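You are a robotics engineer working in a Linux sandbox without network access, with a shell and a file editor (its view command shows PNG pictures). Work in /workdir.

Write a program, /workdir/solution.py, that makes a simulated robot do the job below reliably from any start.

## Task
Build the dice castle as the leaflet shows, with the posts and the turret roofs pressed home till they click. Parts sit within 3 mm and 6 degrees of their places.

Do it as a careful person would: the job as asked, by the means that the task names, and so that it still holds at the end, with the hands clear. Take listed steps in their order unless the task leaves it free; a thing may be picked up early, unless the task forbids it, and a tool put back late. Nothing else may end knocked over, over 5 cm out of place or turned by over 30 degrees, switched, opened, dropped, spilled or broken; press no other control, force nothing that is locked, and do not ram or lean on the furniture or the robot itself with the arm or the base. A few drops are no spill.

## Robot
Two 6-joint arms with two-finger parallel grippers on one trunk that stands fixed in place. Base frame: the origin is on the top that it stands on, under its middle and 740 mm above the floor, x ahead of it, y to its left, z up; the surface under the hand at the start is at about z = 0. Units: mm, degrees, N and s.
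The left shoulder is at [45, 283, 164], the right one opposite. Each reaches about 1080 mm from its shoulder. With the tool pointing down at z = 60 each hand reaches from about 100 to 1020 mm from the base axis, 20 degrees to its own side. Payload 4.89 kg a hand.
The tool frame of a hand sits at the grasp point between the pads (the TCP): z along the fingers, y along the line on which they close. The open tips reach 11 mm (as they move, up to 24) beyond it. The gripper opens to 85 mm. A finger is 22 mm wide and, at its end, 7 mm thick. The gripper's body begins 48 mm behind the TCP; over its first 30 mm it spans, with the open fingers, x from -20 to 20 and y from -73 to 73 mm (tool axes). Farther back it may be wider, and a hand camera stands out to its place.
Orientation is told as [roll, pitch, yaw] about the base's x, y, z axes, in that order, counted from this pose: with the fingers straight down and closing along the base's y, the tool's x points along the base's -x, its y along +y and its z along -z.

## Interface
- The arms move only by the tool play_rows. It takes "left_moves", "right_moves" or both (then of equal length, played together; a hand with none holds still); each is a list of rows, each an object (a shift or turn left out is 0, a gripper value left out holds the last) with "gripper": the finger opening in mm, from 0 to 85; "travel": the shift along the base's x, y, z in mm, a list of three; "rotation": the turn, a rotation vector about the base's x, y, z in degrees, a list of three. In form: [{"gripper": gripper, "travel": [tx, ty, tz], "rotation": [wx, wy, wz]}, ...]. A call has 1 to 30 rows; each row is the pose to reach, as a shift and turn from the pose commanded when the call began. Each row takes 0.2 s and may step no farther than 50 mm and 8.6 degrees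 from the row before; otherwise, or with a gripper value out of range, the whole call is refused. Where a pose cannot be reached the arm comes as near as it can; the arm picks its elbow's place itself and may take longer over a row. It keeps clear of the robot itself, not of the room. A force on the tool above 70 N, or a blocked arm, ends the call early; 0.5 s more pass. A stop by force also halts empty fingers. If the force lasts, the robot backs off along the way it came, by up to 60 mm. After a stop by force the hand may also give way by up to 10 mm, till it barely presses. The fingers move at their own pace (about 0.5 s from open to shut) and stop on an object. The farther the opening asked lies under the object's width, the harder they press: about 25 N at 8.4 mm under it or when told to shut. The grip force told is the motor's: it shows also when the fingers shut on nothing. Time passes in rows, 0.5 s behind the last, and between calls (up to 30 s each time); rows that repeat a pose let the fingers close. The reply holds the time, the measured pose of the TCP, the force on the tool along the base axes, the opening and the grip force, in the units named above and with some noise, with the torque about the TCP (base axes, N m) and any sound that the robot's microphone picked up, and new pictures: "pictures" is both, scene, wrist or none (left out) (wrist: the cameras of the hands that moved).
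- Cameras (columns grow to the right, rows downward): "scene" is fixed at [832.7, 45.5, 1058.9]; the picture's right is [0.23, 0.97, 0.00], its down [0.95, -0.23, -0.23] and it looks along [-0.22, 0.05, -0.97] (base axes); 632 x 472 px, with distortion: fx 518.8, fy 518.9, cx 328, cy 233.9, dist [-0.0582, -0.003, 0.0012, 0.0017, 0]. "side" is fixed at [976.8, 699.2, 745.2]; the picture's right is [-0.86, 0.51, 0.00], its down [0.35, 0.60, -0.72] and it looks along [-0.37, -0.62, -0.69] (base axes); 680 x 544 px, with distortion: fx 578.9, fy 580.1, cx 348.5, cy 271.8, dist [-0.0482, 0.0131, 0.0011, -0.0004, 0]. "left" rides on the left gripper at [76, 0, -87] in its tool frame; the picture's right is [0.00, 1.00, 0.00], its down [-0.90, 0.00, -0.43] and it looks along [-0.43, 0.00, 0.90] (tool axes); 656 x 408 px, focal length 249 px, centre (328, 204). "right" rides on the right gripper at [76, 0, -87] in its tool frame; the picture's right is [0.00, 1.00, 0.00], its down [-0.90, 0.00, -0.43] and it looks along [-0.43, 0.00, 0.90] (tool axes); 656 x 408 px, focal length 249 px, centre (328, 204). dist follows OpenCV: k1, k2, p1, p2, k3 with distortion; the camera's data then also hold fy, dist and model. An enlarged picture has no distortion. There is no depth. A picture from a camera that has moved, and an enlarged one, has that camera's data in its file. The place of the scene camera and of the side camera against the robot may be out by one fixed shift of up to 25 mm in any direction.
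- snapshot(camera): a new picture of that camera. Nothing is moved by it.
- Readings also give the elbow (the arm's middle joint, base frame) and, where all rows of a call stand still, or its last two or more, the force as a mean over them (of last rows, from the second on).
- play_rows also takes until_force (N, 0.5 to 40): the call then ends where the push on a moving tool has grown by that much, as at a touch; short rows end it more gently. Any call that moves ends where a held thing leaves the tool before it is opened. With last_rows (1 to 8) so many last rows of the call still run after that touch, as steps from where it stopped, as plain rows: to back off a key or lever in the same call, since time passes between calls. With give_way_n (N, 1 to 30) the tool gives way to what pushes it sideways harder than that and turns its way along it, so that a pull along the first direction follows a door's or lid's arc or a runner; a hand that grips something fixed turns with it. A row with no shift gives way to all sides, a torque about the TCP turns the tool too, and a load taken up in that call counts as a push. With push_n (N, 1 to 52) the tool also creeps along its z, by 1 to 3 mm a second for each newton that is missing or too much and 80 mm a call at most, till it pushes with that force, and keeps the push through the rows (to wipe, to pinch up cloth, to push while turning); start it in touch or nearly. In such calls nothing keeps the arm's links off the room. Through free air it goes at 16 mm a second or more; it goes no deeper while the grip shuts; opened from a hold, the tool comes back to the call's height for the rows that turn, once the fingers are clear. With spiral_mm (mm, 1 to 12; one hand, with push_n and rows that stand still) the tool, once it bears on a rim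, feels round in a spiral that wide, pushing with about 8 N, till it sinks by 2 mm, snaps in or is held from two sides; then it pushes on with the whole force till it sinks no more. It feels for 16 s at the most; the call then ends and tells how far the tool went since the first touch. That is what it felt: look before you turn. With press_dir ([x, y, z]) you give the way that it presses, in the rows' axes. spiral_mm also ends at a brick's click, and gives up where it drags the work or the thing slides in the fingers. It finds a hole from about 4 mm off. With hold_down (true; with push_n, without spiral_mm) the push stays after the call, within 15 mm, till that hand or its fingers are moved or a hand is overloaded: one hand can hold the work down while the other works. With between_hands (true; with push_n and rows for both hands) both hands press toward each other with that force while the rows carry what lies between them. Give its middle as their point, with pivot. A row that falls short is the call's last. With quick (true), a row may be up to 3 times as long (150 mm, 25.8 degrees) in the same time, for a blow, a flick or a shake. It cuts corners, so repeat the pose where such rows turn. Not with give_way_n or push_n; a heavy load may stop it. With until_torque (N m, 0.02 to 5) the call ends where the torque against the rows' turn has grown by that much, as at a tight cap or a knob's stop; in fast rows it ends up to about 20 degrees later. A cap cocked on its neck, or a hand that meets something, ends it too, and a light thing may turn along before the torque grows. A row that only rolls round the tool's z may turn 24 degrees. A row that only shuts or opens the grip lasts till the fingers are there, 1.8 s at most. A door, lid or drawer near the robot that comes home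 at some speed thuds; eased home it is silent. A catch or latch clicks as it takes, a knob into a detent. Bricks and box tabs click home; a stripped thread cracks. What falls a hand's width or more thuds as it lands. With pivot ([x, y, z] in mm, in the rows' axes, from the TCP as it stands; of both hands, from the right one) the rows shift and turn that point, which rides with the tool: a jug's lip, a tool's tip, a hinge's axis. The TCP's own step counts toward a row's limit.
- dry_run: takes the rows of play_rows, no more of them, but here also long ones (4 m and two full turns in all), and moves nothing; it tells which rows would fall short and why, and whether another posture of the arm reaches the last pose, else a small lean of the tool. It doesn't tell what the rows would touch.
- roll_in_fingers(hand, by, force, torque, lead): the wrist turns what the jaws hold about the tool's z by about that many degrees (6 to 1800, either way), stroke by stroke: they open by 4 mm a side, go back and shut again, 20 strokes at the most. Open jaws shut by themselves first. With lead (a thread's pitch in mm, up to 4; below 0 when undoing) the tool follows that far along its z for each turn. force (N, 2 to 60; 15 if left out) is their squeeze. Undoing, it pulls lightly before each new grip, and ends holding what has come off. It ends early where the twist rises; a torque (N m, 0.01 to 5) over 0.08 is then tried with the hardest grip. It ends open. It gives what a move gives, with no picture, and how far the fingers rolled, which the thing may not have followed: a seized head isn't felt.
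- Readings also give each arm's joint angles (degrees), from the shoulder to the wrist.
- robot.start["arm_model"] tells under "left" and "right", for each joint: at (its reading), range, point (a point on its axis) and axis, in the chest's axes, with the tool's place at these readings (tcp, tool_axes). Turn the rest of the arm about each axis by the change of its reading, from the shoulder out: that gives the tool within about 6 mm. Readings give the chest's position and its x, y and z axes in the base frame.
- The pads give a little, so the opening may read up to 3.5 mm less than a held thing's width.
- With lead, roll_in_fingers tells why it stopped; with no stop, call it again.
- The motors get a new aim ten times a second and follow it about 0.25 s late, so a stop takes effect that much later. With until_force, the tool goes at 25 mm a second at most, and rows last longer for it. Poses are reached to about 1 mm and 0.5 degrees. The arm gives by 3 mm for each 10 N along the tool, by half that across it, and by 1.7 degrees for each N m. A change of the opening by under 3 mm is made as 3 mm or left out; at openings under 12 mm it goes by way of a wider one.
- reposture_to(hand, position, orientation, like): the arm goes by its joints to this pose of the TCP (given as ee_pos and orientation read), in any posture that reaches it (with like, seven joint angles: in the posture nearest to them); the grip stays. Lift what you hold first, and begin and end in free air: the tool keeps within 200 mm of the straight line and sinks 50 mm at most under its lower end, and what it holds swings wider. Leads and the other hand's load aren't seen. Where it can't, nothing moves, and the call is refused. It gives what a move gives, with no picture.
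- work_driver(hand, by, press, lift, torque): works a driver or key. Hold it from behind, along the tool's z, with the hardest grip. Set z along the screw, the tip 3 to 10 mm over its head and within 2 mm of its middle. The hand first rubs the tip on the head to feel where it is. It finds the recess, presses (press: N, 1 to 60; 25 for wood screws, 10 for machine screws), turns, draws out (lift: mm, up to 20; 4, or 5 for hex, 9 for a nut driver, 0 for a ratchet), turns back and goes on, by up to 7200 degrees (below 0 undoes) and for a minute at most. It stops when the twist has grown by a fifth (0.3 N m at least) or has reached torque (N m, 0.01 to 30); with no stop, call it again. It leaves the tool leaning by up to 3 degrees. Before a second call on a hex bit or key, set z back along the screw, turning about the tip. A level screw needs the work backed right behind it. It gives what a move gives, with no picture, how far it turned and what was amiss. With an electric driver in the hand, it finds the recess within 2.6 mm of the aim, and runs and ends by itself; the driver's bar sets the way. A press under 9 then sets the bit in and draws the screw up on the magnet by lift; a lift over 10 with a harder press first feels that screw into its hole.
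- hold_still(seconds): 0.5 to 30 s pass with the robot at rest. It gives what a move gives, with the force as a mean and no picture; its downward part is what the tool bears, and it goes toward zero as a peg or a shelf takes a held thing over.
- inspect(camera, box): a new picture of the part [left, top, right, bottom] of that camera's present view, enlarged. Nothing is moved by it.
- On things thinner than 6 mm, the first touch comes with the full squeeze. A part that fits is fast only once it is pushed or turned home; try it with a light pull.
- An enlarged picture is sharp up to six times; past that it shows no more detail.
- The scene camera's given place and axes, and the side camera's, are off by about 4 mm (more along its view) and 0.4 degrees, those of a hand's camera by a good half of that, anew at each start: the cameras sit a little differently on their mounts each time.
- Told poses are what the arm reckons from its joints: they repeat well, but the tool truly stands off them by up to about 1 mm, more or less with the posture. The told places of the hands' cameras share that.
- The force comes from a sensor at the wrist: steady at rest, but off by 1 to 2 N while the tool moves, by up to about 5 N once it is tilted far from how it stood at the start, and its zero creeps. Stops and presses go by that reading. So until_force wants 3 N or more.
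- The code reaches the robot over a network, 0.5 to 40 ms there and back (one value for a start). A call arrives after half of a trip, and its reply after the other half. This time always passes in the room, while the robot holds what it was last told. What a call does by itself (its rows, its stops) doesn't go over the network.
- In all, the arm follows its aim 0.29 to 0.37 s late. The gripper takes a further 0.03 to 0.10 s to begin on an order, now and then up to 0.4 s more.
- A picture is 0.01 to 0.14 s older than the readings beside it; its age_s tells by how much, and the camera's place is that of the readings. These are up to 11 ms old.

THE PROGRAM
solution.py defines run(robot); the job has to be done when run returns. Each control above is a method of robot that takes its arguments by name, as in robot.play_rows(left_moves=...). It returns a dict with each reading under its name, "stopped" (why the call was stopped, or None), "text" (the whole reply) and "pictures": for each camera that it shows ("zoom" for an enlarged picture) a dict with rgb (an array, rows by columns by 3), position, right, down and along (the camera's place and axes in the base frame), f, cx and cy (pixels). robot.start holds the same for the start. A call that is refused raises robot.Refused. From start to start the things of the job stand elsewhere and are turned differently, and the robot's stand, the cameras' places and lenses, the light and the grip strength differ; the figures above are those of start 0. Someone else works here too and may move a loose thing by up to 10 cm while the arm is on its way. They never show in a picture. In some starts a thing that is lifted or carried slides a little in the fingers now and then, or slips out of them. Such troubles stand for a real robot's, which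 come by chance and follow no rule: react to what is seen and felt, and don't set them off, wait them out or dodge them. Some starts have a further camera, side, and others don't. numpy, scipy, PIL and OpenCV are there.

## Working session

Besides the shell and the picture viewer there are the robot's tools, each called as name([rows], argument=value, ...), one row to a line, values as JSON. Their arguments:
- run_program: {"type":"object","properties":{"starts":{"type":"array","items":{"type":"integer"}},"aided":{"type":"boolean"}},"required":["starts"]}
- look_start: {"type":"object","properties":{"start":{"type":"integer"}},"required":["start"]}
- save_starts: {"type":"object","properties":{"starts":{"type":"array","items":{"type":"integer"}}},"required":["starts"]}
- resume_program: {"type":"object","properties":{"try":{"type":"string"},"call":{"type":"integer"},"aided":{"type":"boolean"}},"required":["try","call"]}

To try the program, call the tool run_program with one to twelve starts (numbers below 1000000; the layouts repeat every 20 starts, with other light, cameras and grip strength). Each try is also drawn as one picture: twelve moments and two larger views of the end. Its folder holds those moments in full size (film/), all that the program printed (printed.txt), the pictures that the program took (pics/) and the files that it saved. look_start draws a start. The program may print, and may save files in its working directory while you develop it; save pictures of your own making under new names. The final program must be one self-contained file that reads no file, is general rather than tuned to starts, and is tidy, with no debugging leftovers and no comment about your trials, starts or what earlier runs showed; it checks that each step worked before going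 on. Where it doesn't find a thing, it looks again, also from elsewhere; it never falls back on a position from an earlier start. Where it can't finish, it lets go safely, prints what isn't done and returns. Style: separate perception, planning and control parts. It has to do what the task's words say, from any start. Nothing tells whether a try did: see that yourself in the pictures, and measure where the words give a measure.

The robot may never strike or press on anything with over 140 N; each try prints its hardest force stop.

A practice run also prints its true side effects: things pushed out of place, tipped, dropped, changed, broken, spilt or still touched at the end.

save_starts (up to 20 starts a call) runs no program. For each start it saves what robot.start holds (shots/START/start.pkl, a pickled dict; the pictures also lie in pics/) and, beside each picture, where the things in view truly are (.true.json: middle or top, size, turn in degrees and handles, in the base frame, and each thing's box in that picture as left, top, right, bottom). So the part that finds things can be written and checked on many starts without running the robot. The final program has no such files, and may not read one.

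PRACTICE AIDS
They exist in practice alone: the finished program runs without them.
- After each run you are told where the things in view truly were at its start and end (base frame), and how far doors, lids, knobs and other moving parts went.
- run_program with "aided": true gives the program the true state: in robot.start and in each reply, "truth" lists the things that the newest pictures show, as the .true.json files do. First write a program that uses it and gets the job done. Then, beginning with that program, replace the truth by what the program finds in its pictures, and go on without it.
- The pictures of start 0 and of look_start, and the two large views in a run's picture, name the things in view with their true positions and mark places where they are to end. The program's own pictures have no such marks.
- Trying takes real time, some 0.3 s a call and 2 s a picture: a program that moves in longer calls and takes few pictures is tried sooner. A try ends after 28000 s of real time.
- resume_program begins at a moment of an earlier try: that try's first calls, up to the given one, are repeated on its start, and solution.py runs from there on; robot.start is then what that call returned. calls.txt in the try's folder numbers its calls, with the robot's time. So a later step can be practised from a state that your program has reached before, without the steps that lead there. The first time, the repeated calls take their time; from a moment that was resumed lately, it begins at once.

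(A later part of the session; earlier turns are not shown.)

```bash
cd /workdir; cat src/l_fit.py src/m_build.py
```

```text
# ======================================================================================
# The job: fitting a part to the castle
# ======================================================================================

STANDOFF = 3        # how far over its first contact a part is held for aiming


class Fitter:
    """Lines a part up with its seat by sight, lowers it by feel, and checks that it sits."""

    def __init__(self, crew):
        self.crew = crew
        self.silent = 0     # how many clicks are missing in spite of all pressing

    def tool_for(self, arm, step, height):
        return shift(z=height) @ self.crew.scene.seat(step) @ inverse(arm.load.pose)

    def can_fit(self, arm, step):
        """Whether the hand, as it holds the part, can bring it onto the seat."""
        room, empty = self.crew.scene.room(), arm.body.holding(arm.body.opening)
        bodies = [empty.at(self.tool_for(arm, step, height)) for height in (0, step.travel + LIFT)]
        return all(body and room.gap(body, 2) > -1 and room.brush(body) < 45 for body in bodies)

    def bring_watcher(self, arm, step, anew):
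        """Brings the other hand's camera to see the part at its entry; anew, from elsewhere than it stands.

        It looks along the line on which the fingers close, and so across the sight of the arm's own camera.
        """
        scene, watcher = self.crew.scene, self.crew.other(arm)
        tool = self.tool_for(arm, step, step.travel + STANDOFF)
        skin = apply(tool @ arm.load.pose, step.kind.shape.skin)
        points = skin[skin[:, 2] < skin[:, 2].min() + 40]
        points, target = points[::len(points) // 60 + 1], points.mean(axis=0)
        screens, present = scene.things() + [(arm.body.solids[0][0], tool)], (watcher.pose @ watcher.mount)[:3, 3]

        def merit(way):
            is_stale = anew and angle_between(way, present - target) < 25
            seen = np.mean(~covered(points, target + 220 * way, screens))
            return seen * abs(way @ tool[:3, 1]) * (0.5 if is_stale else 1)

        ways = sorted(itertools.starmap(bearing, itertools.product(range(0, 360, 20), (32, 18, 46))), key=merit)
        beside = [arm.body.at(self.tool_for(arm, step, height)) for height in (step.travel, step.travel + LIFT, 0)]
        beside += [arm.body.holding(arm.body.opening + 18).at(self.tool_for(arm, step, 0) @ shift(z=-HOVER))]
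        found = self.crew.aim(watcher, points, ways[:-36:-1], (210, 260), list(filter(None, beside)), hidden=0.7)
        return [watcher] if found else []

    def castle_views(self, arms, step, part):
        """Views of a part at its seat or over it, each set right against the parts that guide it."""
        scene = self.crew.scene
        entry = apply(shift(z=step.travel) @ scene.seat(step), step.kind.shape.vertices)
        entry = np.array([*entry.mean(axis=0)[:2], entry[:, 2].min()])
        around = entry + np.array(list(itertools.product((-42, 42), (-42, 42), (-22, 0))))
        views = [self.crew.look(arm, np.vstack([apply(part.pose, part.shape.vertices), around])) for arm in arms]
        others = scene.loose + scene.holders + [part]
        fit = Fit(scene.castle, spread((3, 3, 1), (0.2, 0.2, 1)), views, others, most=150, pivot=entry)
        if fit.support < 0.35:
            raise Lost(scene.castle[0])
        if np.hypot(*(apply(fit.motion, entry) - entry)[:2]) > 2.5:
            scene.move_castle(fit.pose)
            raise Setback("the castle has shifted")
        guides = [thing for thing in scene.castle if thing.kind is step.guide]
        others += [thing for thing in scene.castle if thing not in guides]
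        for view in views:
            view.camera = inverse(fit.motion) @ view.camera
            own = Fit(guides, spread(1, 0.25), [view], others, (0.6, 0.2, 0), pivot=entry)
            view.camera = inverse(own.motion) @ view.camera
        return views

    def sight_load(self, arm, watchers, step):
        """Sees how the part in hand stands to the castle; returns by how much that differs from what was thought."""
        part, others = arm.carried, self.crew.scene.things()
        views = self.castle_views([arm] + watchers, step, part)
        for scale in (1, 3):
            uncertainty = scale * spread((2.5, 1.5, 2.5), (1.2, 3, 1.2), arm.pose)
            fit = Fit([part], uncertainty, views, others, pivot=arm.pose[:3, 3])
            if fit.support > 0.45:
                arm.load.pose = inverse(arm.pose) @ fit.pose
                if step.kind is POST and not arm.load.stood and is_end_for_end(fit.pose, views, others):
                    arm.load.pose = arm.load.pose @ POST_FLIP
                    raise Setback("the post is upside down")
                return np.linalg.norm(part.shape.vertices @ (fit.pose - part.pose)[:3, :3].T
                                      + (fit.pose - part.pose)[:3, 3], axis=1).max()
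        arm.load.unseen += 1
        raise Setback(f"the {step.kind.name} isn't seen in the fingers")

    def line_up(self, arm, watchers, step):
        """Brings the part to just over its entry, till the cameras show it there."""
        for _ in range(4):
            arm.line(self.tool_for(arm, step, step.travel + STANDOFF))
            if self.sight_load(arm, watchers, step) < 1.5:
                break

    def lower(self, arm, step, nudge):
        """Lowers the part by feel; tells whether it went in, as far as it goes without pressing."""
        top, bottom = (shift(*nudge) @ self.tool_for(arm, step, height) for height in (step.travel + STANDOFF, -5))
        arm.feel(top, bottom, 6, first=13, last=20)
        height = arm.carried.pose[2, 3] - self.crew.scene.seat(step)[2, 3]
        return height < (step.travel - 2.5 if step.clicks else 2)

    def insert(self, arm, step, is_retry):
        """Puts the part in hand on its seat and lets go; returns the arms whose cameras see it there."""
        crew = self.crew
        for count, nudge in enumerate(NUDGES):
            if count % 2 == 0:
                crew.travel(arm, self.tool_for(arm, step, step.travel + LIFT), onward=[self.tool_for(arm, step, 0)])
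                watchers = self.bring_watcher(arm, step, is_retry or count > 0)
                self.sight_load(arm, watchers, step)
            if not self.can_fit(arm, step):
                raise Setback(f"the {step.kind.name} has slid too far in the fingers")
            self.line_up(arm, watchers, step)
            if self.lower(arm, step, nudge):
                break
            arm.line(self.tool_for(arm, step, step.travel + 2 * STANDOFF))
        else:
            raise Setback(f"the {step.kind.name} doesn't go in")
        if step.kind is POST and angle_between(arm.pose[:3, 2], -Z) < 20:       # a leaning hand would push sideways
            arm.press_load(step.travel)
        arm.let_go()
        return [arm] + watchers

    def sight_part(self, step, arms):
        """The Fit of a part on its seat, from these arms' cameras as they stand, or else from new sides."""
        scene = self.crew.scene
        part = Thing(step.kind, scene.seat(step))
        seen = lambda views: Fit([part], spread((1.5, 1.5, 3), 2), views, scene.things())
        fit = seen(self.castle_views(arms, step, part)) if arms else None
        if fit is None or not sits(step, part.pose, fit):
            scene.unknown = [part]
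            views = []
            try:
                for azimuth in (20, 140, 260):
                    for view in self.crew.look_round(apply(part.pose, part.shape.vertices), [azimuth], 200, 55):
                        views += self.castle_views([self.crew.arms[view.side]], step, part)
            finally:
                scene.unknown = []
            fit = seen(views)
        return fit

    def press_corner(self, corner, newtons):
        """Presses down what stands at a corner of the tower with the tips of the shut fingers."""
        crew, base = self.crew, self.crew.scene.castle[0].pose
        points = np.vstack([apply(inverse(base) @ thing.pose, thing.shape.vertices) for thing in crew.scene.castle])
        height = points[np.hypot(*(points[:, :2] - corner).T) < 3][:, 2].max()
        top, room, options = apply(base, (*corner, height + fingertip(0))), crew.scene.room(), []
        for arm, heading in itertools.product(crew.arms.values(), range(0, 360, 30)):
            body = arm.body.holding(0).at(shift(*top + 10 * Z) @ turn(Z, heading) @ HAND_DOWN)
            if body and room.gap(body, 5) > 3:
                options.append((posture_cost(room, body) + stride(arm.body.angles, body.angles) / 700, arm, body.tool))
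        if not options:
            raise NoWay("the top of the tower can't be reached")
        _, arm, above = min(options, key=lambda option: option[0])
        crew.travel(arm, shift(z=LIFT) @ above, 0, [above])
        for _ in range(4):
            arm.line(above)
            if not arm.feel(above, shift(z=-16) @ above, 3, first=8, last=8)["stopped"] or arm.press_tips(newtons):
                break
        arm.line(above)

    def secure(self):
        """Presses the tower's corners in turn, the latest first, till every post and roof has clicked and stayed so."""
        scene, link = self.crew.scene, self.crew.link
        seats = [tuple(step.seat[:2, 3]) for step in STEPS[:len(scene.castle) - 1] if step.clicks]
        for newtons, corner in itertools.product((24, 24, 33, 33), dict.fromkeys(reversed(seats))):
            if link.clicks < scene.clicks_due - self.silent:
                self.press_corner(corner, newtons)
        self.silent = max(scene.clicks_due - link.clicks, 0)


def sits(step, seat, fit):
    """Whether a fit shows the part on its seat; one that clicks home may yet have to be pressed."""
    kind = step.kind
    miss = apply(fit.pose, kind.shape.centre) - apply(seat, kind.shape.centre)
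    miss[2] -= np.clip(miss[2], 0, step.clicks * (step.travel - 4))
    turned = gap_between(nearest_twin(kind, fit.pose, seat), seat)[1]
    leans = angle_between(fit.pose[:3, 2], Z)
    return fit.support > 0.4 and np.linalg.norm(miss) < 2.4 and (leans if kind.is_round else turned) < 5.5


# ======================================================================================
# The job: step by step, with a new look and a new try after each setback
# ======================================================================================

class Builder:
    ATTEMPTS = 20

    def __init__(self, robot):
        self.crew = Crew(Link(robot))
        self.surveyor, self.fitter = Surveyor(self.crew), Fitter(self.crew)
        self.fetcher = Fetcher(self.crew, self.surveyor)
        self.at_seat = False    # whether the present part may be on its seat already
        self.eyes = []          # the arms whose cameras then see it

    @property
    def scene(self):
        return self.crew.scene

    @property
    def steps_left(self):
        return STEPS[len(self.scene.castle) - 1:] if self.scene and self.scene.castle else STEPS

    def persist(self, task, *arguments):
        """Runs a task, which is told the number of the attempt, till it goes through."""
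        for attempt in range(self.ATTEMPTS):
            try:
                return task(attempt, *arguments)
            except (Setback, ValueError, cv2.error) as setback:     # the latter where pictures give too little to fit
                print(f"Setback: {setback}")
                self.eyes = []
                if isinstance(setback, Lost):
                    self.scene.lose(setback.thing)
        raise Setback("too many setbacks")

    def mount(self, attempt, step):
        arm = self.crew.carrier()
        if arm and (attempt % 5 == 0 or arm.load.unseen > 1 or not self.fitter.can_fit(arm, step)):
            self.fetcher.put_aside(arm)
        self.find_lost(step)
        self.surveyor.check_leaflet()
        if not self.at_seat:
            arm = self.crew.carrier() or self.fetcher.fetch(step, attempt)
            self.eyes, self.at_seat = self.fitter.insert(arm, step, attempt > 0), True
        self.confirm(step)

    def find_lost(self, step=None):
        """Finds what is missing; a step's part that dropped right over its seat may well have slid home."""
        while self.scene.lost:
            thing = self.scene.lost.pop()
            over = (thing.pose - self.scene.seat(step))[:3, 3] if step and thing.kind is step.kind else -Z
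            if np.hypot(*over[:2]) < 4 and over[2] > 0.01:
                self.at_seat = True
            else:
                self.surveyor.find_again(thing)

    def confirm(self, step):
        """Makes sure that the part sits, and then counts it to the castle."""
        scene = self.scene
        part = Thing(step.kind, scene.seat(step))
        fit = self.fitter.sight_part(step, self.eyes)
        self.at_seat = False
        if sits(step, part.pose, fit):
            scene.castle.append(part)
        elif fit.support > 0.55:
            scene.loose.append(Thing(step.kind, fit.pose))
            scene.loose[-1].examined = True
            raise Setback(f"the {step.kind.name} doesn't sit right")
        else:
            raise Lost(part)

    def secure(self, attempt):
        self.find_lost()
        self.fitter.secure()

    def clear_hands(self, attempt):
        if arm := self.crew.carrier():
            self.fetcher.put_aside(arm)
        self.crew.park_both()

    def build(self):
        self.persist(lambda attempt: self.surveyor.first_survey())
        for step in self.steps_left:
            self.persist(self.mount, step)
            self.persist(self.secure)
        self.fitter.silent = 0
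        self.persist(self.secure)
        self.persist(self.clear_hands)

    def give_up(self):
        print("Not done:", ", ".join(step.kind.name for step in self.steps_left) or "the last check")
        if self.scene:
            try:
                self.persist(self.clear_hands)
            except Setback:
                print("The hands could not be cleared.")


def run(robot):
    builder = Builder(robot)
    try:
        builder.build()
    except Setback:
        builder.give_up()
    else:
        missing = builder.scene.clicks_due - builder.crew.link.clicks
        print(f"Not done: {missing} of the posts and roofs did not click." if missing > 0 else "The castle is built.")
```

```bash
cd /workdir; cat src/i_job.py src/j_survey.py
```

```text
# ======================================================================================
# The job: moving both arms about, and keeping track of the things
# ======================================================================================

class Scene:
    """What is known to be on the table."""

    def __init__(self, mat, leaflet):
        self.mat, self.leaflet = mat, leaflet
        self.castle, self.loose, self.holders = [], [], []      # the castle's first thing is its base
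        self.lost = []                                          # things to look for, as they were last seen
        self.unknown = []                                       # space that may hold things not yet found
        self.is_leaflet_brushed = False                         # whether an arm may have pushed it since it was seen

    @property
    def clicks_due(self):
        return sum(step.clicks for step in STEPS[:len(self.castle) - 1])

    @property
    def screens(self):
        return [(LEAFLET_WEDGE, self.leaflet.pose)] if self.leaflet else []

    def things(self, *without):
        return [thing for thing in self.castle + self.loose + self.holders if thing not in without]

    def room(self, other=None, without=()):
        unknown = [thing for thing in self.unknown if thing not in without]
        return Room(self.mat, self.leaflet, self.things(*without) + unknown, self.castle[2:], other)

    def seat(self, step):
        return self.castle[0].pose @ step.seat

    def is_by_castle(self, thing):
        base = self.castle[0]
        return base.shape.clearance(apply(inverse(base.pose) @ thing.pose, thing.shape.skin), 10) < 10

    def move_castle(self, pose):
        motion = levelled(pose, MAT_THICKNESS + BASE_HEIGHT) @ inverse(self.castle[0].pose)
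        for thing in self.castle:
            thing.pose = motion @ thing.pose

    def add(self, sighting):
        thing = sighting.thing
        (self.holders if thing.kind is STAND else self.loose).append(thing)
        if sighting.stands:
            if thing.kind.is_slender:
                thing.pose = levelled(thing.pose, MAT_THICKNESS - thing.kind.holder.low[2])
            thing.holder = Thing(STAND, thing.pose, thing.kind.holder)
            self.holders = [other for other in self.holders if not overlap(other, thing.holder)] + [thing.holder]

    def lose(self, thing):
        self.loose = [other for other in self.loose if other is not thing]
        self.lost.append(thing)

    def bounds(self):
        """The corners of the space in which the kit may lie."""
        corners = [self.mat.spot(x, y) for x in (-1, 1) for y in (-1, 1)]
        return np.min(corners, axis=0) - (140, 60, MAT_THICKNESS), np.max(corners, axis=0) + (50, 60, 135)

    def unknown_space(self, low, high):
        return Thing(STAND, np.eye(4), Shape([box(*zip(low, high))], skin_step=12))


class Crew:
    """Both arms; the one that is idle makes way for the one that works."""

    def __init__(self, link):
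        self.link, self.scene = link, None
        self.arms = {side: Arm(link, side) for side in ("left", "right")}

    def other(self, arm):
        return self.arms["right" if arm.side == "left" else "left"]

    def carrier(self):
        """The arm that holds something, or None."""
        for arm in self.arms.values():
            arm.check_load()
        return next((arm for arm in self.arms.values() if arm.load), None)

    def nearest_first(self, point):
        return sorted(self.arms.values(), key=lambda arm: np.linalg.norm(point - arm.body.centres[0]))

    def travel(self, arm, goal, opening=None, onward=(), alone=False):
        """Takes an arm to a pose; onward are the poses that it will go on to. Alone, the other arm stays put."""
        body = arm.body.holding(max(opening or 0, arm.body.opening), arm.load)
        room = self.scene.room(self.other(arm).body if alone else None)
        corners = room.route(body, goal)
        if corners is None:
            raise NoWay(f"no free way for the {arm.side} arm")
        swept = [body.bent(angles) for angles in arm.kinematics.between(corners, 50)]
        swept += filter(None, map(body.at, onward))
        if not alone and not keeps_off(self.other(arm).body, swept, 30) and not self.park(self.other(arm), swept):
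            self.park_both()
            return self.travel(arm, goal, opening, alone=True)
        self.scene.is_leaflet_brushed |= max(map(room.brush, swept)) > 4
        return arm.follow(corners, opening)

    def park(self, arm, swept=()):
        """Takes an arm up and to its own side, clear of the given postures of the other; tells if there was a way."""
        room = self.scene.room(self.other(arm).body)
        places = (body for body in parking_places(arm.body, room) if keeps_off(body, swept, 30))
        for body in itertools.islice(places, 4):
            if corners := room.route(arm.body, body.tool):
                arm.follow(corners)
                return True
        return False

    def park_both(self):
        """Parks the arms in whichever order they leave each other room."""
        waiting = [arm for arm in self.arms.values() if not self.park(arm)]
        if not all(map(self.park, waiting)):
            raise NoWay("the arms can't make way")

    def aim(self, arm, points, directions, distances, beside=(), without=(), hidden=0.4):
        """Brings an arm's camera to see the points, from the first direction that allows it; tells if one did.

        With beside (postures of the other arm), that arm stays where it is.
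        """
        room, target = self.scene.room(), (points.min(axis=0) + points.max(axis=0)) / 2
        screens = self.scene.things(*without) + [screen for body in beside[:1] for screen in body.screens()]
        screens += self.scene.screens
        ways_tried = 0
        for body in viewpoints(arm.body, arm.mount, target, directions, distances):
            if room.brush(body) > 0 or room.gap(body, 20) < 20 or not keeps_off(body, beside, 20):
                continue
            if np.mean(covered(points, (body.tool @ arm.mount)[:3, 3], screens)) > hidden:
                continue
            try:
                self.travel(arm, body.tool, alone=bool(beside))
                return True
            except NoWay:
                ways_tried += 1
                if ways_tried == 4:
                    break
        return False

    def look(self, arm, points):
        return arm.look(points, self.other(arm).body.screens() + self.scene.screens)

    def look_round(self, points, azimuths, distance, elevation=60, without=(), arms=None):
        """Views of some points from several sides."""
        views = []
        for azimuth in azimuths:
            directions = [bearing(azimuth + aside, elevation + up) for up in (0, 12) for aside in (0, 25, -25)]
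            for arm in arms or self.nearest_first(points.mean(axis=0)):
                if self.aim(arm, points, directions, (distance, 1.2 * distance), without=without):
                    views.append(self.look(arm, points))
                    break
        return views

    def fixed_view(self, picture):
        return fixed_view(picture, [screen for arm in self.arms.values() for screen in arm.body.screens()])


# ======================================================================================
# The job: looking for the things
# ======================================================================================

def patch(centre, half, height):
    """Points that span a block of space standing on the mat."""
    across = (-half, 0, half)
    return np.array(list(itertools.product(across, across, (0, height)))) + (*centre[:2], MAT_THICKNESS)


class Surveyor:
    """Takes the cameras about and fills in the scene from what they show."""

    def __init__(self, crew):
        self.crew = crew
        self.searches = 0       # each search looks from other sides than the one before
        self.overhead = None    # where the room's camera truly is

    def first_survey(self):
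        """Finds the mat, the leaflet, the base and the parts, and calibrates the hand cameras on the base."""
        crew = self.crew
        overview = self._overview()
        scene = crew.scene
        scene.unknown = [scene.unknown_space(*scene.bounds())]
        views = []
        for azimuths in ((180, 90, 0, 270), (45, 135, 225, 315)):
            views += self._sweep(azimuths)
            scene.mat = find_mat(views) or scene.mat
            if found := Search(views, scene.mat, *scene.bounds()).find({BASE: 1}):
                break
        else:
            raise Setback("the base isn't seen")
        base = found[0].thing
        for side, azimuths in (("left", (45, 315)), ("right", (135, 225))):
            views += crew.look_round(apply(base.pose, base.shape.vertices), azimuths, 300, 65, arms=[crew.arms[side]])
        self._calibrate(views, base)
        scene.castle = [base]
        self._collect_kit(views)
        self._place_leaflet(overview)
        scene.unknown = []

    def _overview(self):
        """Finds the mat and the leaflet in the room's camera, with the arms farther aside if need be."""
        crew = self.crew
        pictures = crew.link.readings["pictures"]
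        for attempt in range(3):
            views = {name: crew.fixed_view(pictures[name]) for name in ("scene", "side") if name in pictures}
            mat, leaflet = find_mat(views.values()), find_leaflet(views["scene"])
            if mat and (leaflet is not None or attempt == 2):
                crew.scene = Scene(mat, None if leaflet is None else Thing(LEAFLET, leaflet))
                return views["scene"]
            for arm in crew.arms.values():
                arm.line(shift(0, 60 * np.sign(arm.pose[1, 3]), 40) @ arm.pose)
            pictures = crew.link.call("snapshot", camera="scene")["pictures"]
        raise Setback("the mat isn't seen")

    def _sweep(self, azimuths):
        """Views of both halves of the mat."""
        mat, crew = self.crew.scene.mat, self.crew
        views = []
        for side, sign in (("left", 1), ("right", -1)):
            points = patch(mat.spot(-0.2, 0.52 * sign), 0.55 * mat.half[1], 100)
            views += crew.look_round(points, [sign * azimuth for azimuth in azimuths], 380, arms=[crew.arms[side]])
        return views

    def _calibrate(self, views, base):
        base.pose, mounts = calibrate(views, base, {side: arm.mount for side, arm in self.crew.arms.items()})
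        base.pose = levelled(base.pose, MAT_THICKNESS + BASE_HEIGHT)
        for side, arm in self.crew.arms.items():
            arm.mount = mounts[side]
        for view in views:
            view.camera = view.tool @ mounts[view.side]

    def _place_leaflet(self, overview):
        """The room's camera stands off its told place; the kit tells by how much, and so where the leaflet is."""
        scene = self.crew.scene
        kit = Fit(scene.things(), spread(13, 0.4), [overview], most=120, pivot=overview.camera[:3, 3])
        correction = inverse(kit.motion) if kit.support > 0.4 else np.eye(4)
        self.overhead = correction @ overview.camera
        if scene.leaflet:
            scene.leaflet.pose = levelled(correction @ scene.leaflet.pose, 0)
            self._fit_leaflet(overview, 8)

    def _fit_leaflet(self, overview, doubt):
        """Refines the leaflet's pose, which is off by about so many millimetres; tells whether it was seen."""
        leaflet, overview.camera = self.crew.scene.leaflet, self.overhead
        fit = Fit([leaflet], spread((doubt, doubt, 1), (0.2, 0.2, doubt / 5)), [overview])
        if fit.support > 0.6:
            leaflet.pose = fit.pose
        return fit.support > 0.6

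    def check_leaflet(self):
        crew = self.crew
        if crew.scene.is_leaflet_brushed:
            overview = crew.fixed_view(crew.link.call("snapshot", camera="scene")["pictures"]["scene"])
            crew.scene.is_leaflet_brushed = not self._fit_leaflet(overview, 15)

    def _collect_kit(self, views):
        """The tall things come first, since they hide the others in part."""
        scene = self.crew.scene
        counts = collections.Counter(step.kind for step in STEPS)
        tall = {kind: count for kind, count in counts.items() if kind.is_slender}
        for wanted in (tall | {STAND: 2}, counts - collections.Counter(tall)):
            for sighting in Search(views, scene.mat, *scene.bounds(), scene.things()).find(wanted, laid_out_rests):
                scene.add(sighting)

    def _collect(self, kind, search):
        sighting = search.find_one(kind)
        if sighting:
            self.crew.scene.add(sighting)
        return sighting and sighting.thing

    def _views_round(self, points, distance):
        scene = self.crew.scene
        self.searches += 1
        scene.unknown = [scene.unknown_space(points.min(axis=0), points.max(axis=0))]
        try:
            return self.crew.look_round(points, np.array([30, 150, 270]) + 47 * (self.searches % 5), distance, 50)
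        finally:
            scene.unknown = []

    def search_near(self, kind, centre, half, height):
        """Looks for a thing round a place from several sides; adds it to the scene and returns it, or None."""
        scene, points = self.crew.scene, patch(centre, half, height)
        views = self._views_round(points, max(210, 2.5 * half))
        low, high = points.min(axis=0) - (10, 10, MAT_THICKNESS), points.max(axis=0) + 10
        search = Search(views, scene.mat, low, high, scene.things(), float(np.clip(half / 25, 1.5, 3)))
        return self._collect(kind, search)

    def search_everywhere(self, kind):
        scene = self.crew.scene
        self.searches += 1
        views = self._sweep(np.array([180, 90, 0, 270]) + 23 * (self.searches % 4))
        return self._collect(kind, Search(views, scene.mat, *scene.bounds(), scene.things()))

    def examine(self, thing):
        """Takes closer looks at a loose thing till one has it in its middle; returns it as it is then found."""
        known_way = thing.pose[:3, 2] * thing.placed
        for _ in range(3):
            self.crew.scene.loose.remove(thing)
            top = apply(thing.pose, thing.shape.vertices)[:, 2].max()
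            expected, thing = thing, self.search_near(thing.kind, thing.centre, thing.shape.radius + 12, max(top, 45))
            if thing is None:
                raise Lost(expected)
            if np.linalg.norm(thing.centre - expected.centre) < 12:
                break
        if thing.kind is POST and thing.pose[:3, 2] @ known_way < -0.5:
            thing.pose = thing.pose @ POST_FLIP
        thing.examined = True
        return thing

    def find_again(self, thing):
        """Looks for a thing that was moved or has dropped, first round where it was."""
        if thing.kind is BASE:
            return self._find_castle()
        reach = min(thing.shape.radius, 50) + 105
        height = max(np.ptp(thing.shape.vertices, axis=0).max(), 60)
        return self.search_near(thing.kind, thing.centre, reach, height) or self.search_everywhere(thing.kind)

    def _find_castle(self):
        scene = self.crew.scene
        points = patch(scene.castle[0].centre, 200, 10 + max(thing.centre[2] for thing in scene.castle))
        views = self._views_round(points, 380)
        low, high = points.min(axis=0) - Z * MAT_THICKNESS, points.max(axis=0)
        for sighting in Search(views, scene.mat, low, high, scene.loose + scene.holders).find({BASE: 1}):
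            scene.move_castle(sighting.thing.pose)
        fit = Fit(scene.castle, spread((4, 4, 1), (0.2, 0.2, 2)), views, scene.loose + scene.holders, most=150)
        if fit.support < 0.4:
            raise Lost(scene.castle[0])
        scene.move_castle(fit.pose)
```

```bash
cd /workdir; cat src/c_kit.py src/h_control.py
```

```text
# ======================================================================================
# The kit: its parts, where the leaflet puts them, and how each can be held
# ======================================================================================
# A part's origin is the point that comes to rest on its seat; z is up, x is toward the tray.

CORNERS = [(-36, -36), (-36, 36), (36, -36), (36, 36)]
SOCKETS = [(132.3, -47, 12), (132.3, 47, 12)]
BASE_HEIGHT, POCKET_DEPTH, MAT_THICKNESS = 14, 10, 6
POST_HEIGHT, LOW_WALL, HIGH_WALL, TURRET_HEIGHT, STAND_HEIGHT = 112, 100, 111, 18, 62
LEAFLET_WIDTH, LEAFLET_LENGTH, LEAFLET_LEAN, LEAFLET_FOOT = 420, 300, 60, 7


def base_shape():
    heights = (-BASE_HEIGHT, 9.8)
    solids = [box((-50, 50), (-52, 52), (-BASE_HEIGHT, 0)), box((132.3, 137), (-52, 52), heights),
              box((50, 137), (-52, 52), (-BASE_HEIGHT, -9), "felt")]
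    for x, y, z in SOCKETS:
        solids += [box((50, 137), (y, np.sign(y) * 52), heights), lathe([(9, -BASE_HEIGHT), (9, z)], x=x, y=y)]
    return Shape(solids, [square(25.5)] + [square(5.2, *at) for at in CORNERS] + [circle(3.3, *at) for at in SOCKETS])


def post_shape():
    solids = [box((-4, 4), (-4, 4), (0, POST_HEIGHT)),
              Solid(np.vstack([square(5), square(5, z=-8.5), square(4, z=-10)]), "grey"),
              lathe([(3.7, POST_HEIGHT), (3.7, 114.5), (1.6, 120)])]
    grooves = ((2, 0), (2, POST_HEIGHT - 3.5), (2.9, POST_HEIGHT))
    rib = np.array([(x, y, z) for groove, z in grooves for x in (groove, 8) for y in (groove, 8)])
    return Shape(solids + [Solid(rib * (i, j, 1), "grey") for i in (-1, 1) for j in (-1, 1)])


def wall_shape(height, gate=0, prints=()):
    def sheet(left, right, foot, top):
        outline = [(x, z) for x in (-1.5, 1.5) for z in (foot or 2, top)] + [(x, foot) for x in (-0.5, 0.5)]
        return slab(outline, (left, right), "pale")
    legs = [sheet(side * 20, side * 31.5, 0, gate) for side in (-1, 1)] if gate else []
    marks = [Solid(np.array([(x, side * y, z) for x in (-1.7, 1.7) for side in (-1, 1) for y, z in outline]), paint)
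             for paint, outline in prints]
    return Shape([sheet(-31.5, 31.5, gate, height)] + legs + marks)


def baffle_shape(drop, paint):
    outlines = [[(-5, 0), (5, 0), (5, 11), (-5, 11)],
                [(-5, 0), (-2, 0), (-2, -10), (-4.2, -12.6), (-5, -12.6)],
                [(2, 0), (5, 0), (5, -drop - 3.3), (2, -drop - 1.9)],
                [(5, -drop), (5, -drop - 3.3), (38, -drop - 15.4), (38, -drop - 18.7)]]
    return Shape([slab(outline, (-27, 27), paint) for outline in outlines])


def ring_shape():
    solids = []
    for x, y in CORNERS:
        solids += [lathe([(11, 0), (11, TURRET_HEIGHT)], x=x, y=y),
                   lathe([(3.3, TURRET_HEIGHT), (3.3, 23), (2, 25)], x=x, y=y)]
    pieces = [((-36, 36), (0, 12))] + [((middle - 4, middle + 4), (12, 18)) for middle in (-16, 0, 16)]
    for across, (along, heights) in itertools.product(((-43, -34), (34, 43)), pieces):
        solids += [box(along, across, heights), box(across, along, heights)]
    return Shape(solids)


def roof_shape():
    return Shape([lathe([(11.5, 0), (11.5, 10)], "red"), lathe([(12.5, 10), (1.3, 33.2)], "red")], [circle(3.8)])


def banner_shape():
    flag = [(x, y, z) for x in (-2.5, 2.5) for y, z in ((0, 28), (9.6, 35.7), (-9.6, 35.7), (9.6, 60), (-9.6, 60))]
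    return Shape([lathe([(3, 0), (3, -10.8), (1.6, -12)], "yellow"), lathe([(2, 14.2), (2, 64)], "yellow"),
                  lathe([(5.6, 0), (6.5, 0.8), (6.5, 13.3), (5.6, 14.2)], "yellow"), Solid(np.array(flag), "blue")])


def on_leaflet(across, up):
    """Points of the leaflet's leaning board, from the table under the middle of its lower edge."""
    lean = np.radians(LEAFLET_LEAN)
    return np.multiply.outer(across, Y) + np.multiply.outer(up, (-np.cos(lean), 0, np.sin(lean))) + LEAFLET_FOOT * Z


def leaflet_shape(with_stand=False):
    """The board alone, or a wedge that holds it together with its stand."""
    corners = on_leaflet(np.array([-0.5, -0.5, 0.5, 0.5]) * LEAFLET_WIDTH, np.array([0, 1, 0, 1]) * LEAFLET_LENGTH)
    stand = box((-225, 12), (-222, 222), (0, 8)).vertices if with_stand else corners - 3 * X
    return Shape([Solid(np.vstack([corners, stand]), "paper")], skin_step=8)


# Where a part can be held: the middle between the pads, the line on which they close, the part's width there,
# the best direction for the fingers to point in, and how far the tips may reach beyond the middle (best first).
# Tips that stop short of the middle are for a thing that lies flat: they then feel for what it lies on.
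Grip = collections.namedtuple("Grip", "middle closing width pointing depths")


class Kind:
    """A sort of thing.

    lies: the directions that can point down when it lies loose; turns: how many turns about z leave it the same;
    grips: best first; holder: what it may stand in; sways: whether it leans in there; rights: the lean from which
    it rights itself when let go.
    """

    def __init__(self, name, shape, lies, turns=1, grips=(), holder=None, sways=False, rights=0):
        self.name, self.shape, self.turns, self.grips = name, shape, turns, grips
        self.paint, self.holder = shape.solids[0].paint, holder and Shape([holder])
        self.rests = [(align(unit(down), -Z), shape) for down in lies]
        if holder:
            self.rests.append((np.eye(4), Shape(shape.solids + [holder], shape.holes)))
        self.sways, self.rights = sways, rights
        self.is_slender, self.is_round = bool(holder) and len(lies) == 1, turns > 4
        self.symmetries = [turn(Z, 360 * i / turns) for i in range(turns)]


def wall_kind(name, height, **features):
    grips = [Grip((0, 0, height - 10), X, 3, -Z, (10,)), Grip((0, 0, 45), Y, 63, X, (8, -1))]
    return Kind(name, wall_shape(height, **features), [X], 2, grips, box((-5, 5), (-36, 36), (0, 16), "pale"), True)


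def baffle_kind(paint, drop):
    grips = [Grip((0, 0, 3), X, 10, -Z, (8,)), Grip((8, 0, -drop), Y, 54, -X, (6, 0)),
             Grip((28, 0, -drop - 12.4), unit((0.42, 0, 0.91)), 3, unit((-0.91, 0, 0.42)), (6,))]
    lies = [(-np.sin(angle), 0, -np.cos(angle)) for angle in np.radians([30, 45, 60, 74, 90, 180, 210, 235])]
    return Kind(paint + " baffle", baffle_shape(drop, paint), lies + [Y, -Y], 1, grips, STAND_PLATE)


STAND_PLATE = box((-1.5, 1.5), (-31.5, 31.5), (-STAND_HEIGHT, 0), "pale")
STAND = Kind("stand", Shape([STAND_PLATE]), [-Z], 2)
LEAFLET, LEAFLET_WEDGE = Kind("leaflet", leaflet_shape(), [-Z]), leaflet_shape(with_stand=True)
BASE = Kind("base", base_shape(), [-Z])
RAMP = Kind("ramp", Shape([slab([(25, 0), (25, 11), (-20, 40), (-25, 40), (-25, 0)], (-25, 25), "brown")]),
            [-Z, -X, Y, -Y, (29, 0, 45)], 1,
            [Grip((-8, 0, 22), Y, 50, -Z, (8, 3)), Grip((0, 0, 8), X, 50, -Z, (5,)),
             Grip((-20, 0, 20), Z, 40, X, (4,))])
POST = Kind("post", post_shape(), [X], 4, [Grip((0, 0, z), Y, 16, -Z, (12, 5, 0)) for z in (100, 65, 30)],
            box((-10, 10), (-10, 10), (-10, 0), "pale"))
POST_FLIP = shift(z=POST_HEIGHT) @ turn(X, 180)      # turns a post end for end, which leaves it looking much the same
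GATE = wall_kind("gate wall", LOW_WALL, gate=36,
                 prints=[("blue", [(0, 54.5), (9, 66), (9, 83)]), ("grey", [(22, 36), (22, 42.5)])])
PLAIN = wall_kind("plain wall", LOW_WALL)
WINDOW = wall_kind("window wall", HIGH_WALL, prints=[("grey", [(6.5, 57), (6.5, 82), (4.6, 86.5), (0, 88.5)])])
ORANGE, YELLOW = baffle_kind("orange", 35.4), baffle_kind("yellow", 11.6)
RING = Kind("ring", ring_shape(), [-Z, Z], 4, [Grip((38.5, 0, 10), X, 9, -Z, (7,))])
ROOF = Kind("roof", roof_shape(), [-Z, (23.2, 0, 11.2)], 24, [Grip((0, 0, 10), Y, 25, -Z, (7, 4, 2))], rights=28)
BANNER = Kind("banner", banner_shape(), [X], 2,
              [Grip((0, 0, 54), X, 5, -Z, (11,)), Grip((0, 0, 9), Y, 13, X, (5, 1)), Grip((0, 0, 50), Y, 20, X, (3,))],
              lathe([(9, -12), (9, 0)], "pale"))


class Thing:
    holder = None       # the Thing that it stands in
    examined = False    # whether it has been looked at from close by
    placed = False      # whether a hand has put it where it lies
    stood = False       # in a hand: whether it came straight out of its holder
    unseen = 0          # in a hand: how often it wasn't found where it should sit in the fingers

    def __init__(self, kind, pose, shape=None):
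        self.kind, self.pose, self.shape = kind, pose, shape or kind.shape

    @property
    def centre(self):
        return apply(self.pose, self.shape.centre)

    def __iter__(self):
        return iter((self.shape, self.pose))


# A part's seat in the base's frame, the kind of part that guides it there, how far it slides down from its first
# contact, and whether it clicks home.
Step = collections.namedtuple("Step", "kind seat guide travel clicks", defaults=(False,))
STEPS = [
    Step(RAMP, shift(z=-POCKET_DEPTH), BASE, POCKET_DEPTH),
    *(Step(POST, shift(x, y), BASE, 10, True) for x, y in CORNERS),
    Step(PLAIN, shift(-36), POST, 120), Step(GATE, shift(36), POST, 120),
    *(Step(WINDOW, shift(y=y) @ turn(Z, 90), POST, 120) for y in (-36, 36)),
    Step(ORANGE, shift(35.7, 0, LOW_WALL) @ turn(Z, 180), POST, 74),
    Step(YELLOW, shift(-35.7, 0, LOW_WALL), POST, 50),
    Step(RING, shift(z=POST_HEIGHT), POST, 8),
    *(Step(ROOF, shift(x, y, POST_HEIGHT + TURRET_HEIGHT), RING, 7, True) for x, y in CORNERS),
    *(Step(BANNER, shift(*socket), BASE, 12) for socket in SOCKETS),
]


# ======================================================================================
# Control: one arm with its gripper and camera
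# ======================================================================================

class Setback(Exception):
    """Something did not go as planned; the job looks again and retries."""


class NoWay(Setback):
    """An arm can't get to where it is wanted."""


class Lost(Setback):
    """A thing isn't where it was last seen."""

    def __init__(self, thing):
        super().__init__(f"the {thing.kind.name} isn't where it was")
        self.thing = thing


def camera_pose(picture):
    axes = np.column_stack([picture["right"], picture["down"], picture["along"]])
    return frame(picture["position"], Rotation.from_matrix(axes).as_matrix())


def fixed_view(picture, screens):
    """The view of a camera that stands in the room, freed of its distortion."""
    lens = np.array([[picture["f"], 0, picture["cx"] - 0.5], [0, picture["f"], picture["cy"] - 0.5], [0, 0, 1]])
    rgb = cv2.undistort(picture["rgb"], lens, np.array(picture.get("dist", np.zeros(5)), float))
    return View({**picture, "rgb": rgb}, camera_pose(picture), mat_colour([picture]), screens)


def eased(rows):
    """Shares of the way, row by row, that start and end gently; rows is the count needed at full speed."""
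    count = int(np.ceil(rows)) + 2
    speeds = np.minimum(np.minimum(np.arange(count) + 1, count - np.arange(count)) / 2.5, 1)
    return np.cumsum(speeds) / speeds.sum()


class Link:
    """The calls to the robot, and its latest readings."""

    def __init__(self, robot):
        self.robot, self.readings = robot, robot.start
        self.clicks = 0         # how many parts have been heard to snap home and not to pop out again

    def call(self, name, **arguments):
        try:
            reply = getattr(self.robot, name)(**arguments)
        except self.robot.Refused as refusal:
            raise Setback(f"the robot refused a call: {refusal}") from refusal
        if "left_ee_pos" in reply:
            self.readings = reply
        for line in reply.get("text", "").splitlines():
            if line.startswith("heard:"):
                self.clicks += line.count("snap") + line.count("click") - line.count("pop")
        return reply


class Arm:
    """Rows are reckoned from the measured pose, so each move also takes up the error that the last one left."""

    ROW_MM, ROW_DEGREES = 44, 7.6
    PRESS_NEWTONS = 30
    STIFFNESS = 2.0     # newtons for each millimetre that the hand gives upward
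    SPLAY = 0.125       # how far the hand gives outward for each millimetre that it gives upward

    def __init__(self, link, side):
        self.link, self.side, start = link, side, link.readings
        self.kinematics = Kinematics(start["arm_model"][side], np.array(start["chest position"]))
        picture = start["pictures"][side]
        self.mount = inverse(self.pose) @ camera_pose(picture)
        self.lens = View(picture, np.eye(4), None)
        self.mat_colour = mat_colour([picture])
        self.load = None        # the Thing in the fingers, posed in the tool's frame
        self.tare = np.zeros(3)     # the force that was read in free air before the latest touch

    def reading(self, name):
        return self.link.readings[f"{self.side}_{name}"]

    @property
    def pose(self):
        axes = Rotation.from_euler("xyz", self.reading("orientation"), degrees=True).as_matrix()
        return frame(self.reading("ee_pos"), axes) @ HAND_DOWN

    @property
    def body(self):
        angles = self.kinematics.joints(self.pose)
        angles = np.delete(self.reading("joint angles"), 2) if angles is None else angles
        return Body(self.kinematics, angles, float(np.clip(self.reading("width"), 0, 85)), self.load)

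    def play(self, poses, opening=None, **options):
        origin = self.pose
        rows = [{"travel": (pose[:3, 3] - origin[:3, 3]).tolist(), "rotation": turn_between(origin, pose).tolist()}
                for pose in poses]
        if opening is not None:
            rows[0]["gripper"] = float(opening)
        reply = self.link.call("play_rows", **{f"{self.side}_moves": rows}, **options)
        self.check_load()
        if reply["stopped"] and not options:
            raise Setback(f"the {self.side} arm was stopped: {reply['stopped']}")
        if not reply["stopped"] and np.any(np.greater(gap_between(self.pose, poses[-1]), (9, 4))):
            raise NoWay(f"the {self.side} arm fell short")
        return reply

    @property
    def carried(self):
        """The thing in the fingers, posed in the base frame."""
        return Thing(self.load.kind, self.pose @ self.load.pose)

    def check_load(self):
        if self.load and self.reading("width") < 1:
            dropped, self.load = self.carried, None
            raise Lost(dropped)

    def _rows(self, path):
        """Eased rows along a path, which gives a pose for each share of the way."""
        shares = np.linspace(0, 1, 25)
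        poses = [path(share) for share in shares]
        steps = [max(mm / self.ROW_MM, degrees / self.ROW_DEGREES) + 1e-6
                 for mm, degrees in map(gap_between, poses, poses[1:])]
        progress = np.concatenate([[0], np.cumsum(steps)])
        legs = int(progress[-1] // 18) + 1
        return [[path(np.interp((leg + share) / legs * progress[-1], progress, shares))
                 for share in eased(progress[-1] / legs)] for leg in range(legs)]

    def follow(self, corners, opening=None):
        """Moves through the corners of a route."""
        rows = []
        for start, end in zip(corners, corners[1:]):
            if np.abs(end - start).max() > 0.05:
                angles = self.kinematics.leg(start, end)
                for leg in self._rows(lambda share: self.kinematics.chain(angles(share))[0]):
                    if rows and (len(rows) + len(leg) > 29 or max(gap_between(self.pose, p)[1] for p in leg) > 170):
                        self.play(rows, opening)
                        rows = []
                    rows += leg
        self.play(rows or [self.pose], opening)

    def line(self, goal, opening=None):
        start = self.pose
        for leg in self._rows(lambda share: blend(start, goal, share)):
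            self.play(leg, opening)

    def feel(self, start, goal, newtons, first=0, last=10):
        """Follows a line till something pushes back, creeping along its first and last millimetres."""
        length, self.tare = gap_between(start, goal)[0], np.array(self.reading("wrist_force"))
        first, last = min(first, length / 2), min(last, length / 2)
        marks = np.unique(np.concatenate([
            np.linspace(0, first, int(first / 1.3) + 1), np.linspace(first, length - last, int(length / 40) + 2),
            np.linspace(length - last, length, int(last / 1.3) + 1)]))
        return self.play([blend(start, goal, mark / length) for mark in marks], until_force=newtons)

    @property
    def force(self):
        return self.reading("wrist_force") - self.tare

    def giving(self, depth):
        """The order that loads the arm by so much of its give, downward, and leaves the tool where it is."""
        return -depth * (Z + self.SPLAY * unit((self.pose[:3, 3] - self.body.centres[0]) * (1, 1, 0)))

    def nudge(self, travel, shares=(1, 1, 1)):
        """Shifts the commanded pose; against something firm that changes the force rather than the place."""
        rows = [{"travel": (share * travel).tolist()} for share in shares]
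        self.link.call("play_rows", **{f"{self.side}_moves": rows})

    def press_load(self, depth):
        """From a touch, presses the part in hand down till it clicks, or in full, and eases off again.

        A push from the side would lever it out of its catch, so each step also steers away from any.
        """
        start, ordered, clicks, calm = self.pose[:3, 3], np.zeros(3), self.link.clicks, 0
        for _ in range(14):
            sideways, missing = np.hypot(*self.force[:2]), self.PRESS_NEWTONS - self.force[2]
            is_home = self.link.clicks > clicks or start[2] - self.pose[2, 3] > depth
            calm += sideways < 0.8 and missing < 3
            if calm == 2 or (is_home and sideways < 1.2):
                break
            step = np.clip(0.2 * self.force, -0.6, 0.6) * (1, 1, 0)
            step += self.giving(np.clip(0.45 * missing, 0, 3.5 * (not is_home)))
            self.nudge(step)
            ordered += step
        self.nudge(0.85 * (self.pose[:3, 3] - start - ordered))

    def press_tips(self, newtons):
        """From a touch, presses down that hard and comes back the same way; tells whether no catch popped then."""
        top, ordered, depth, ramp = self.pose[2, 3], np.zeros(3), 0, (0.25, 0.5, 0.75, 1, 1)
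        order = lambda depth: self.giving(depth) + (self.pose[2, 3] - top) * Z
        for _ in range(4):
            if self.force[2] < newtons - 2.5 and self.pose[2, 3] > top - 6:
                depth += min((newtons - self.force[2]) / self.STIFFNESS, 8)
                step = order(depth) - ordered
                self.nudge(step, ramp)
                ordered += step
        clicks = self.link.clicks
        self.nudge(order(-4) - ordered, ramp)
        return self.link.clicks >= clicks

    def grip(self, opening):
        self.play([self.pose] * 2, opening)
        return self.reading("width")

    def let_go(self):
        """Opens the fingers and draws back along them."""
        self.load = None
        self.grip(min(self.reading("width") + 14, 85))
        self.back_off()

    def back_off(self):
        self.line(self.pose @ shift(z=-HOVER))

    def look(self, points, screens):
        """An enlarged picture that holds these points, as far as they are in the camera's view."""
        tool, lens = self.pose, self.lens
        pixels = np.clip(lens.project(apply(inverse(tool @ self.mount), points)), 0, lens.size)
        low, high = pixels.min(axis=0), pixels.max(axis=0)
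        size = lens.size * np.clip(np.max((high - low + 12) / lens.size), 1 / 6, 1)
        corner = np.clip((low + high - size) / 2, 0, lens.size - size)
        box = [int(value) for value in (*corner, *np.minimum(np.ceil(corner + size), lens.size))]
        picture = self.link.call("inspect", camera=self.side, box=box)["pictures"]["zoom"]
        view = View(picture, tool @ self.mount, self.mat_colour, self.body.screens(own_camera=True)[:1] + screens)
        view.side, view.tool = self.side, tool
        return view
```

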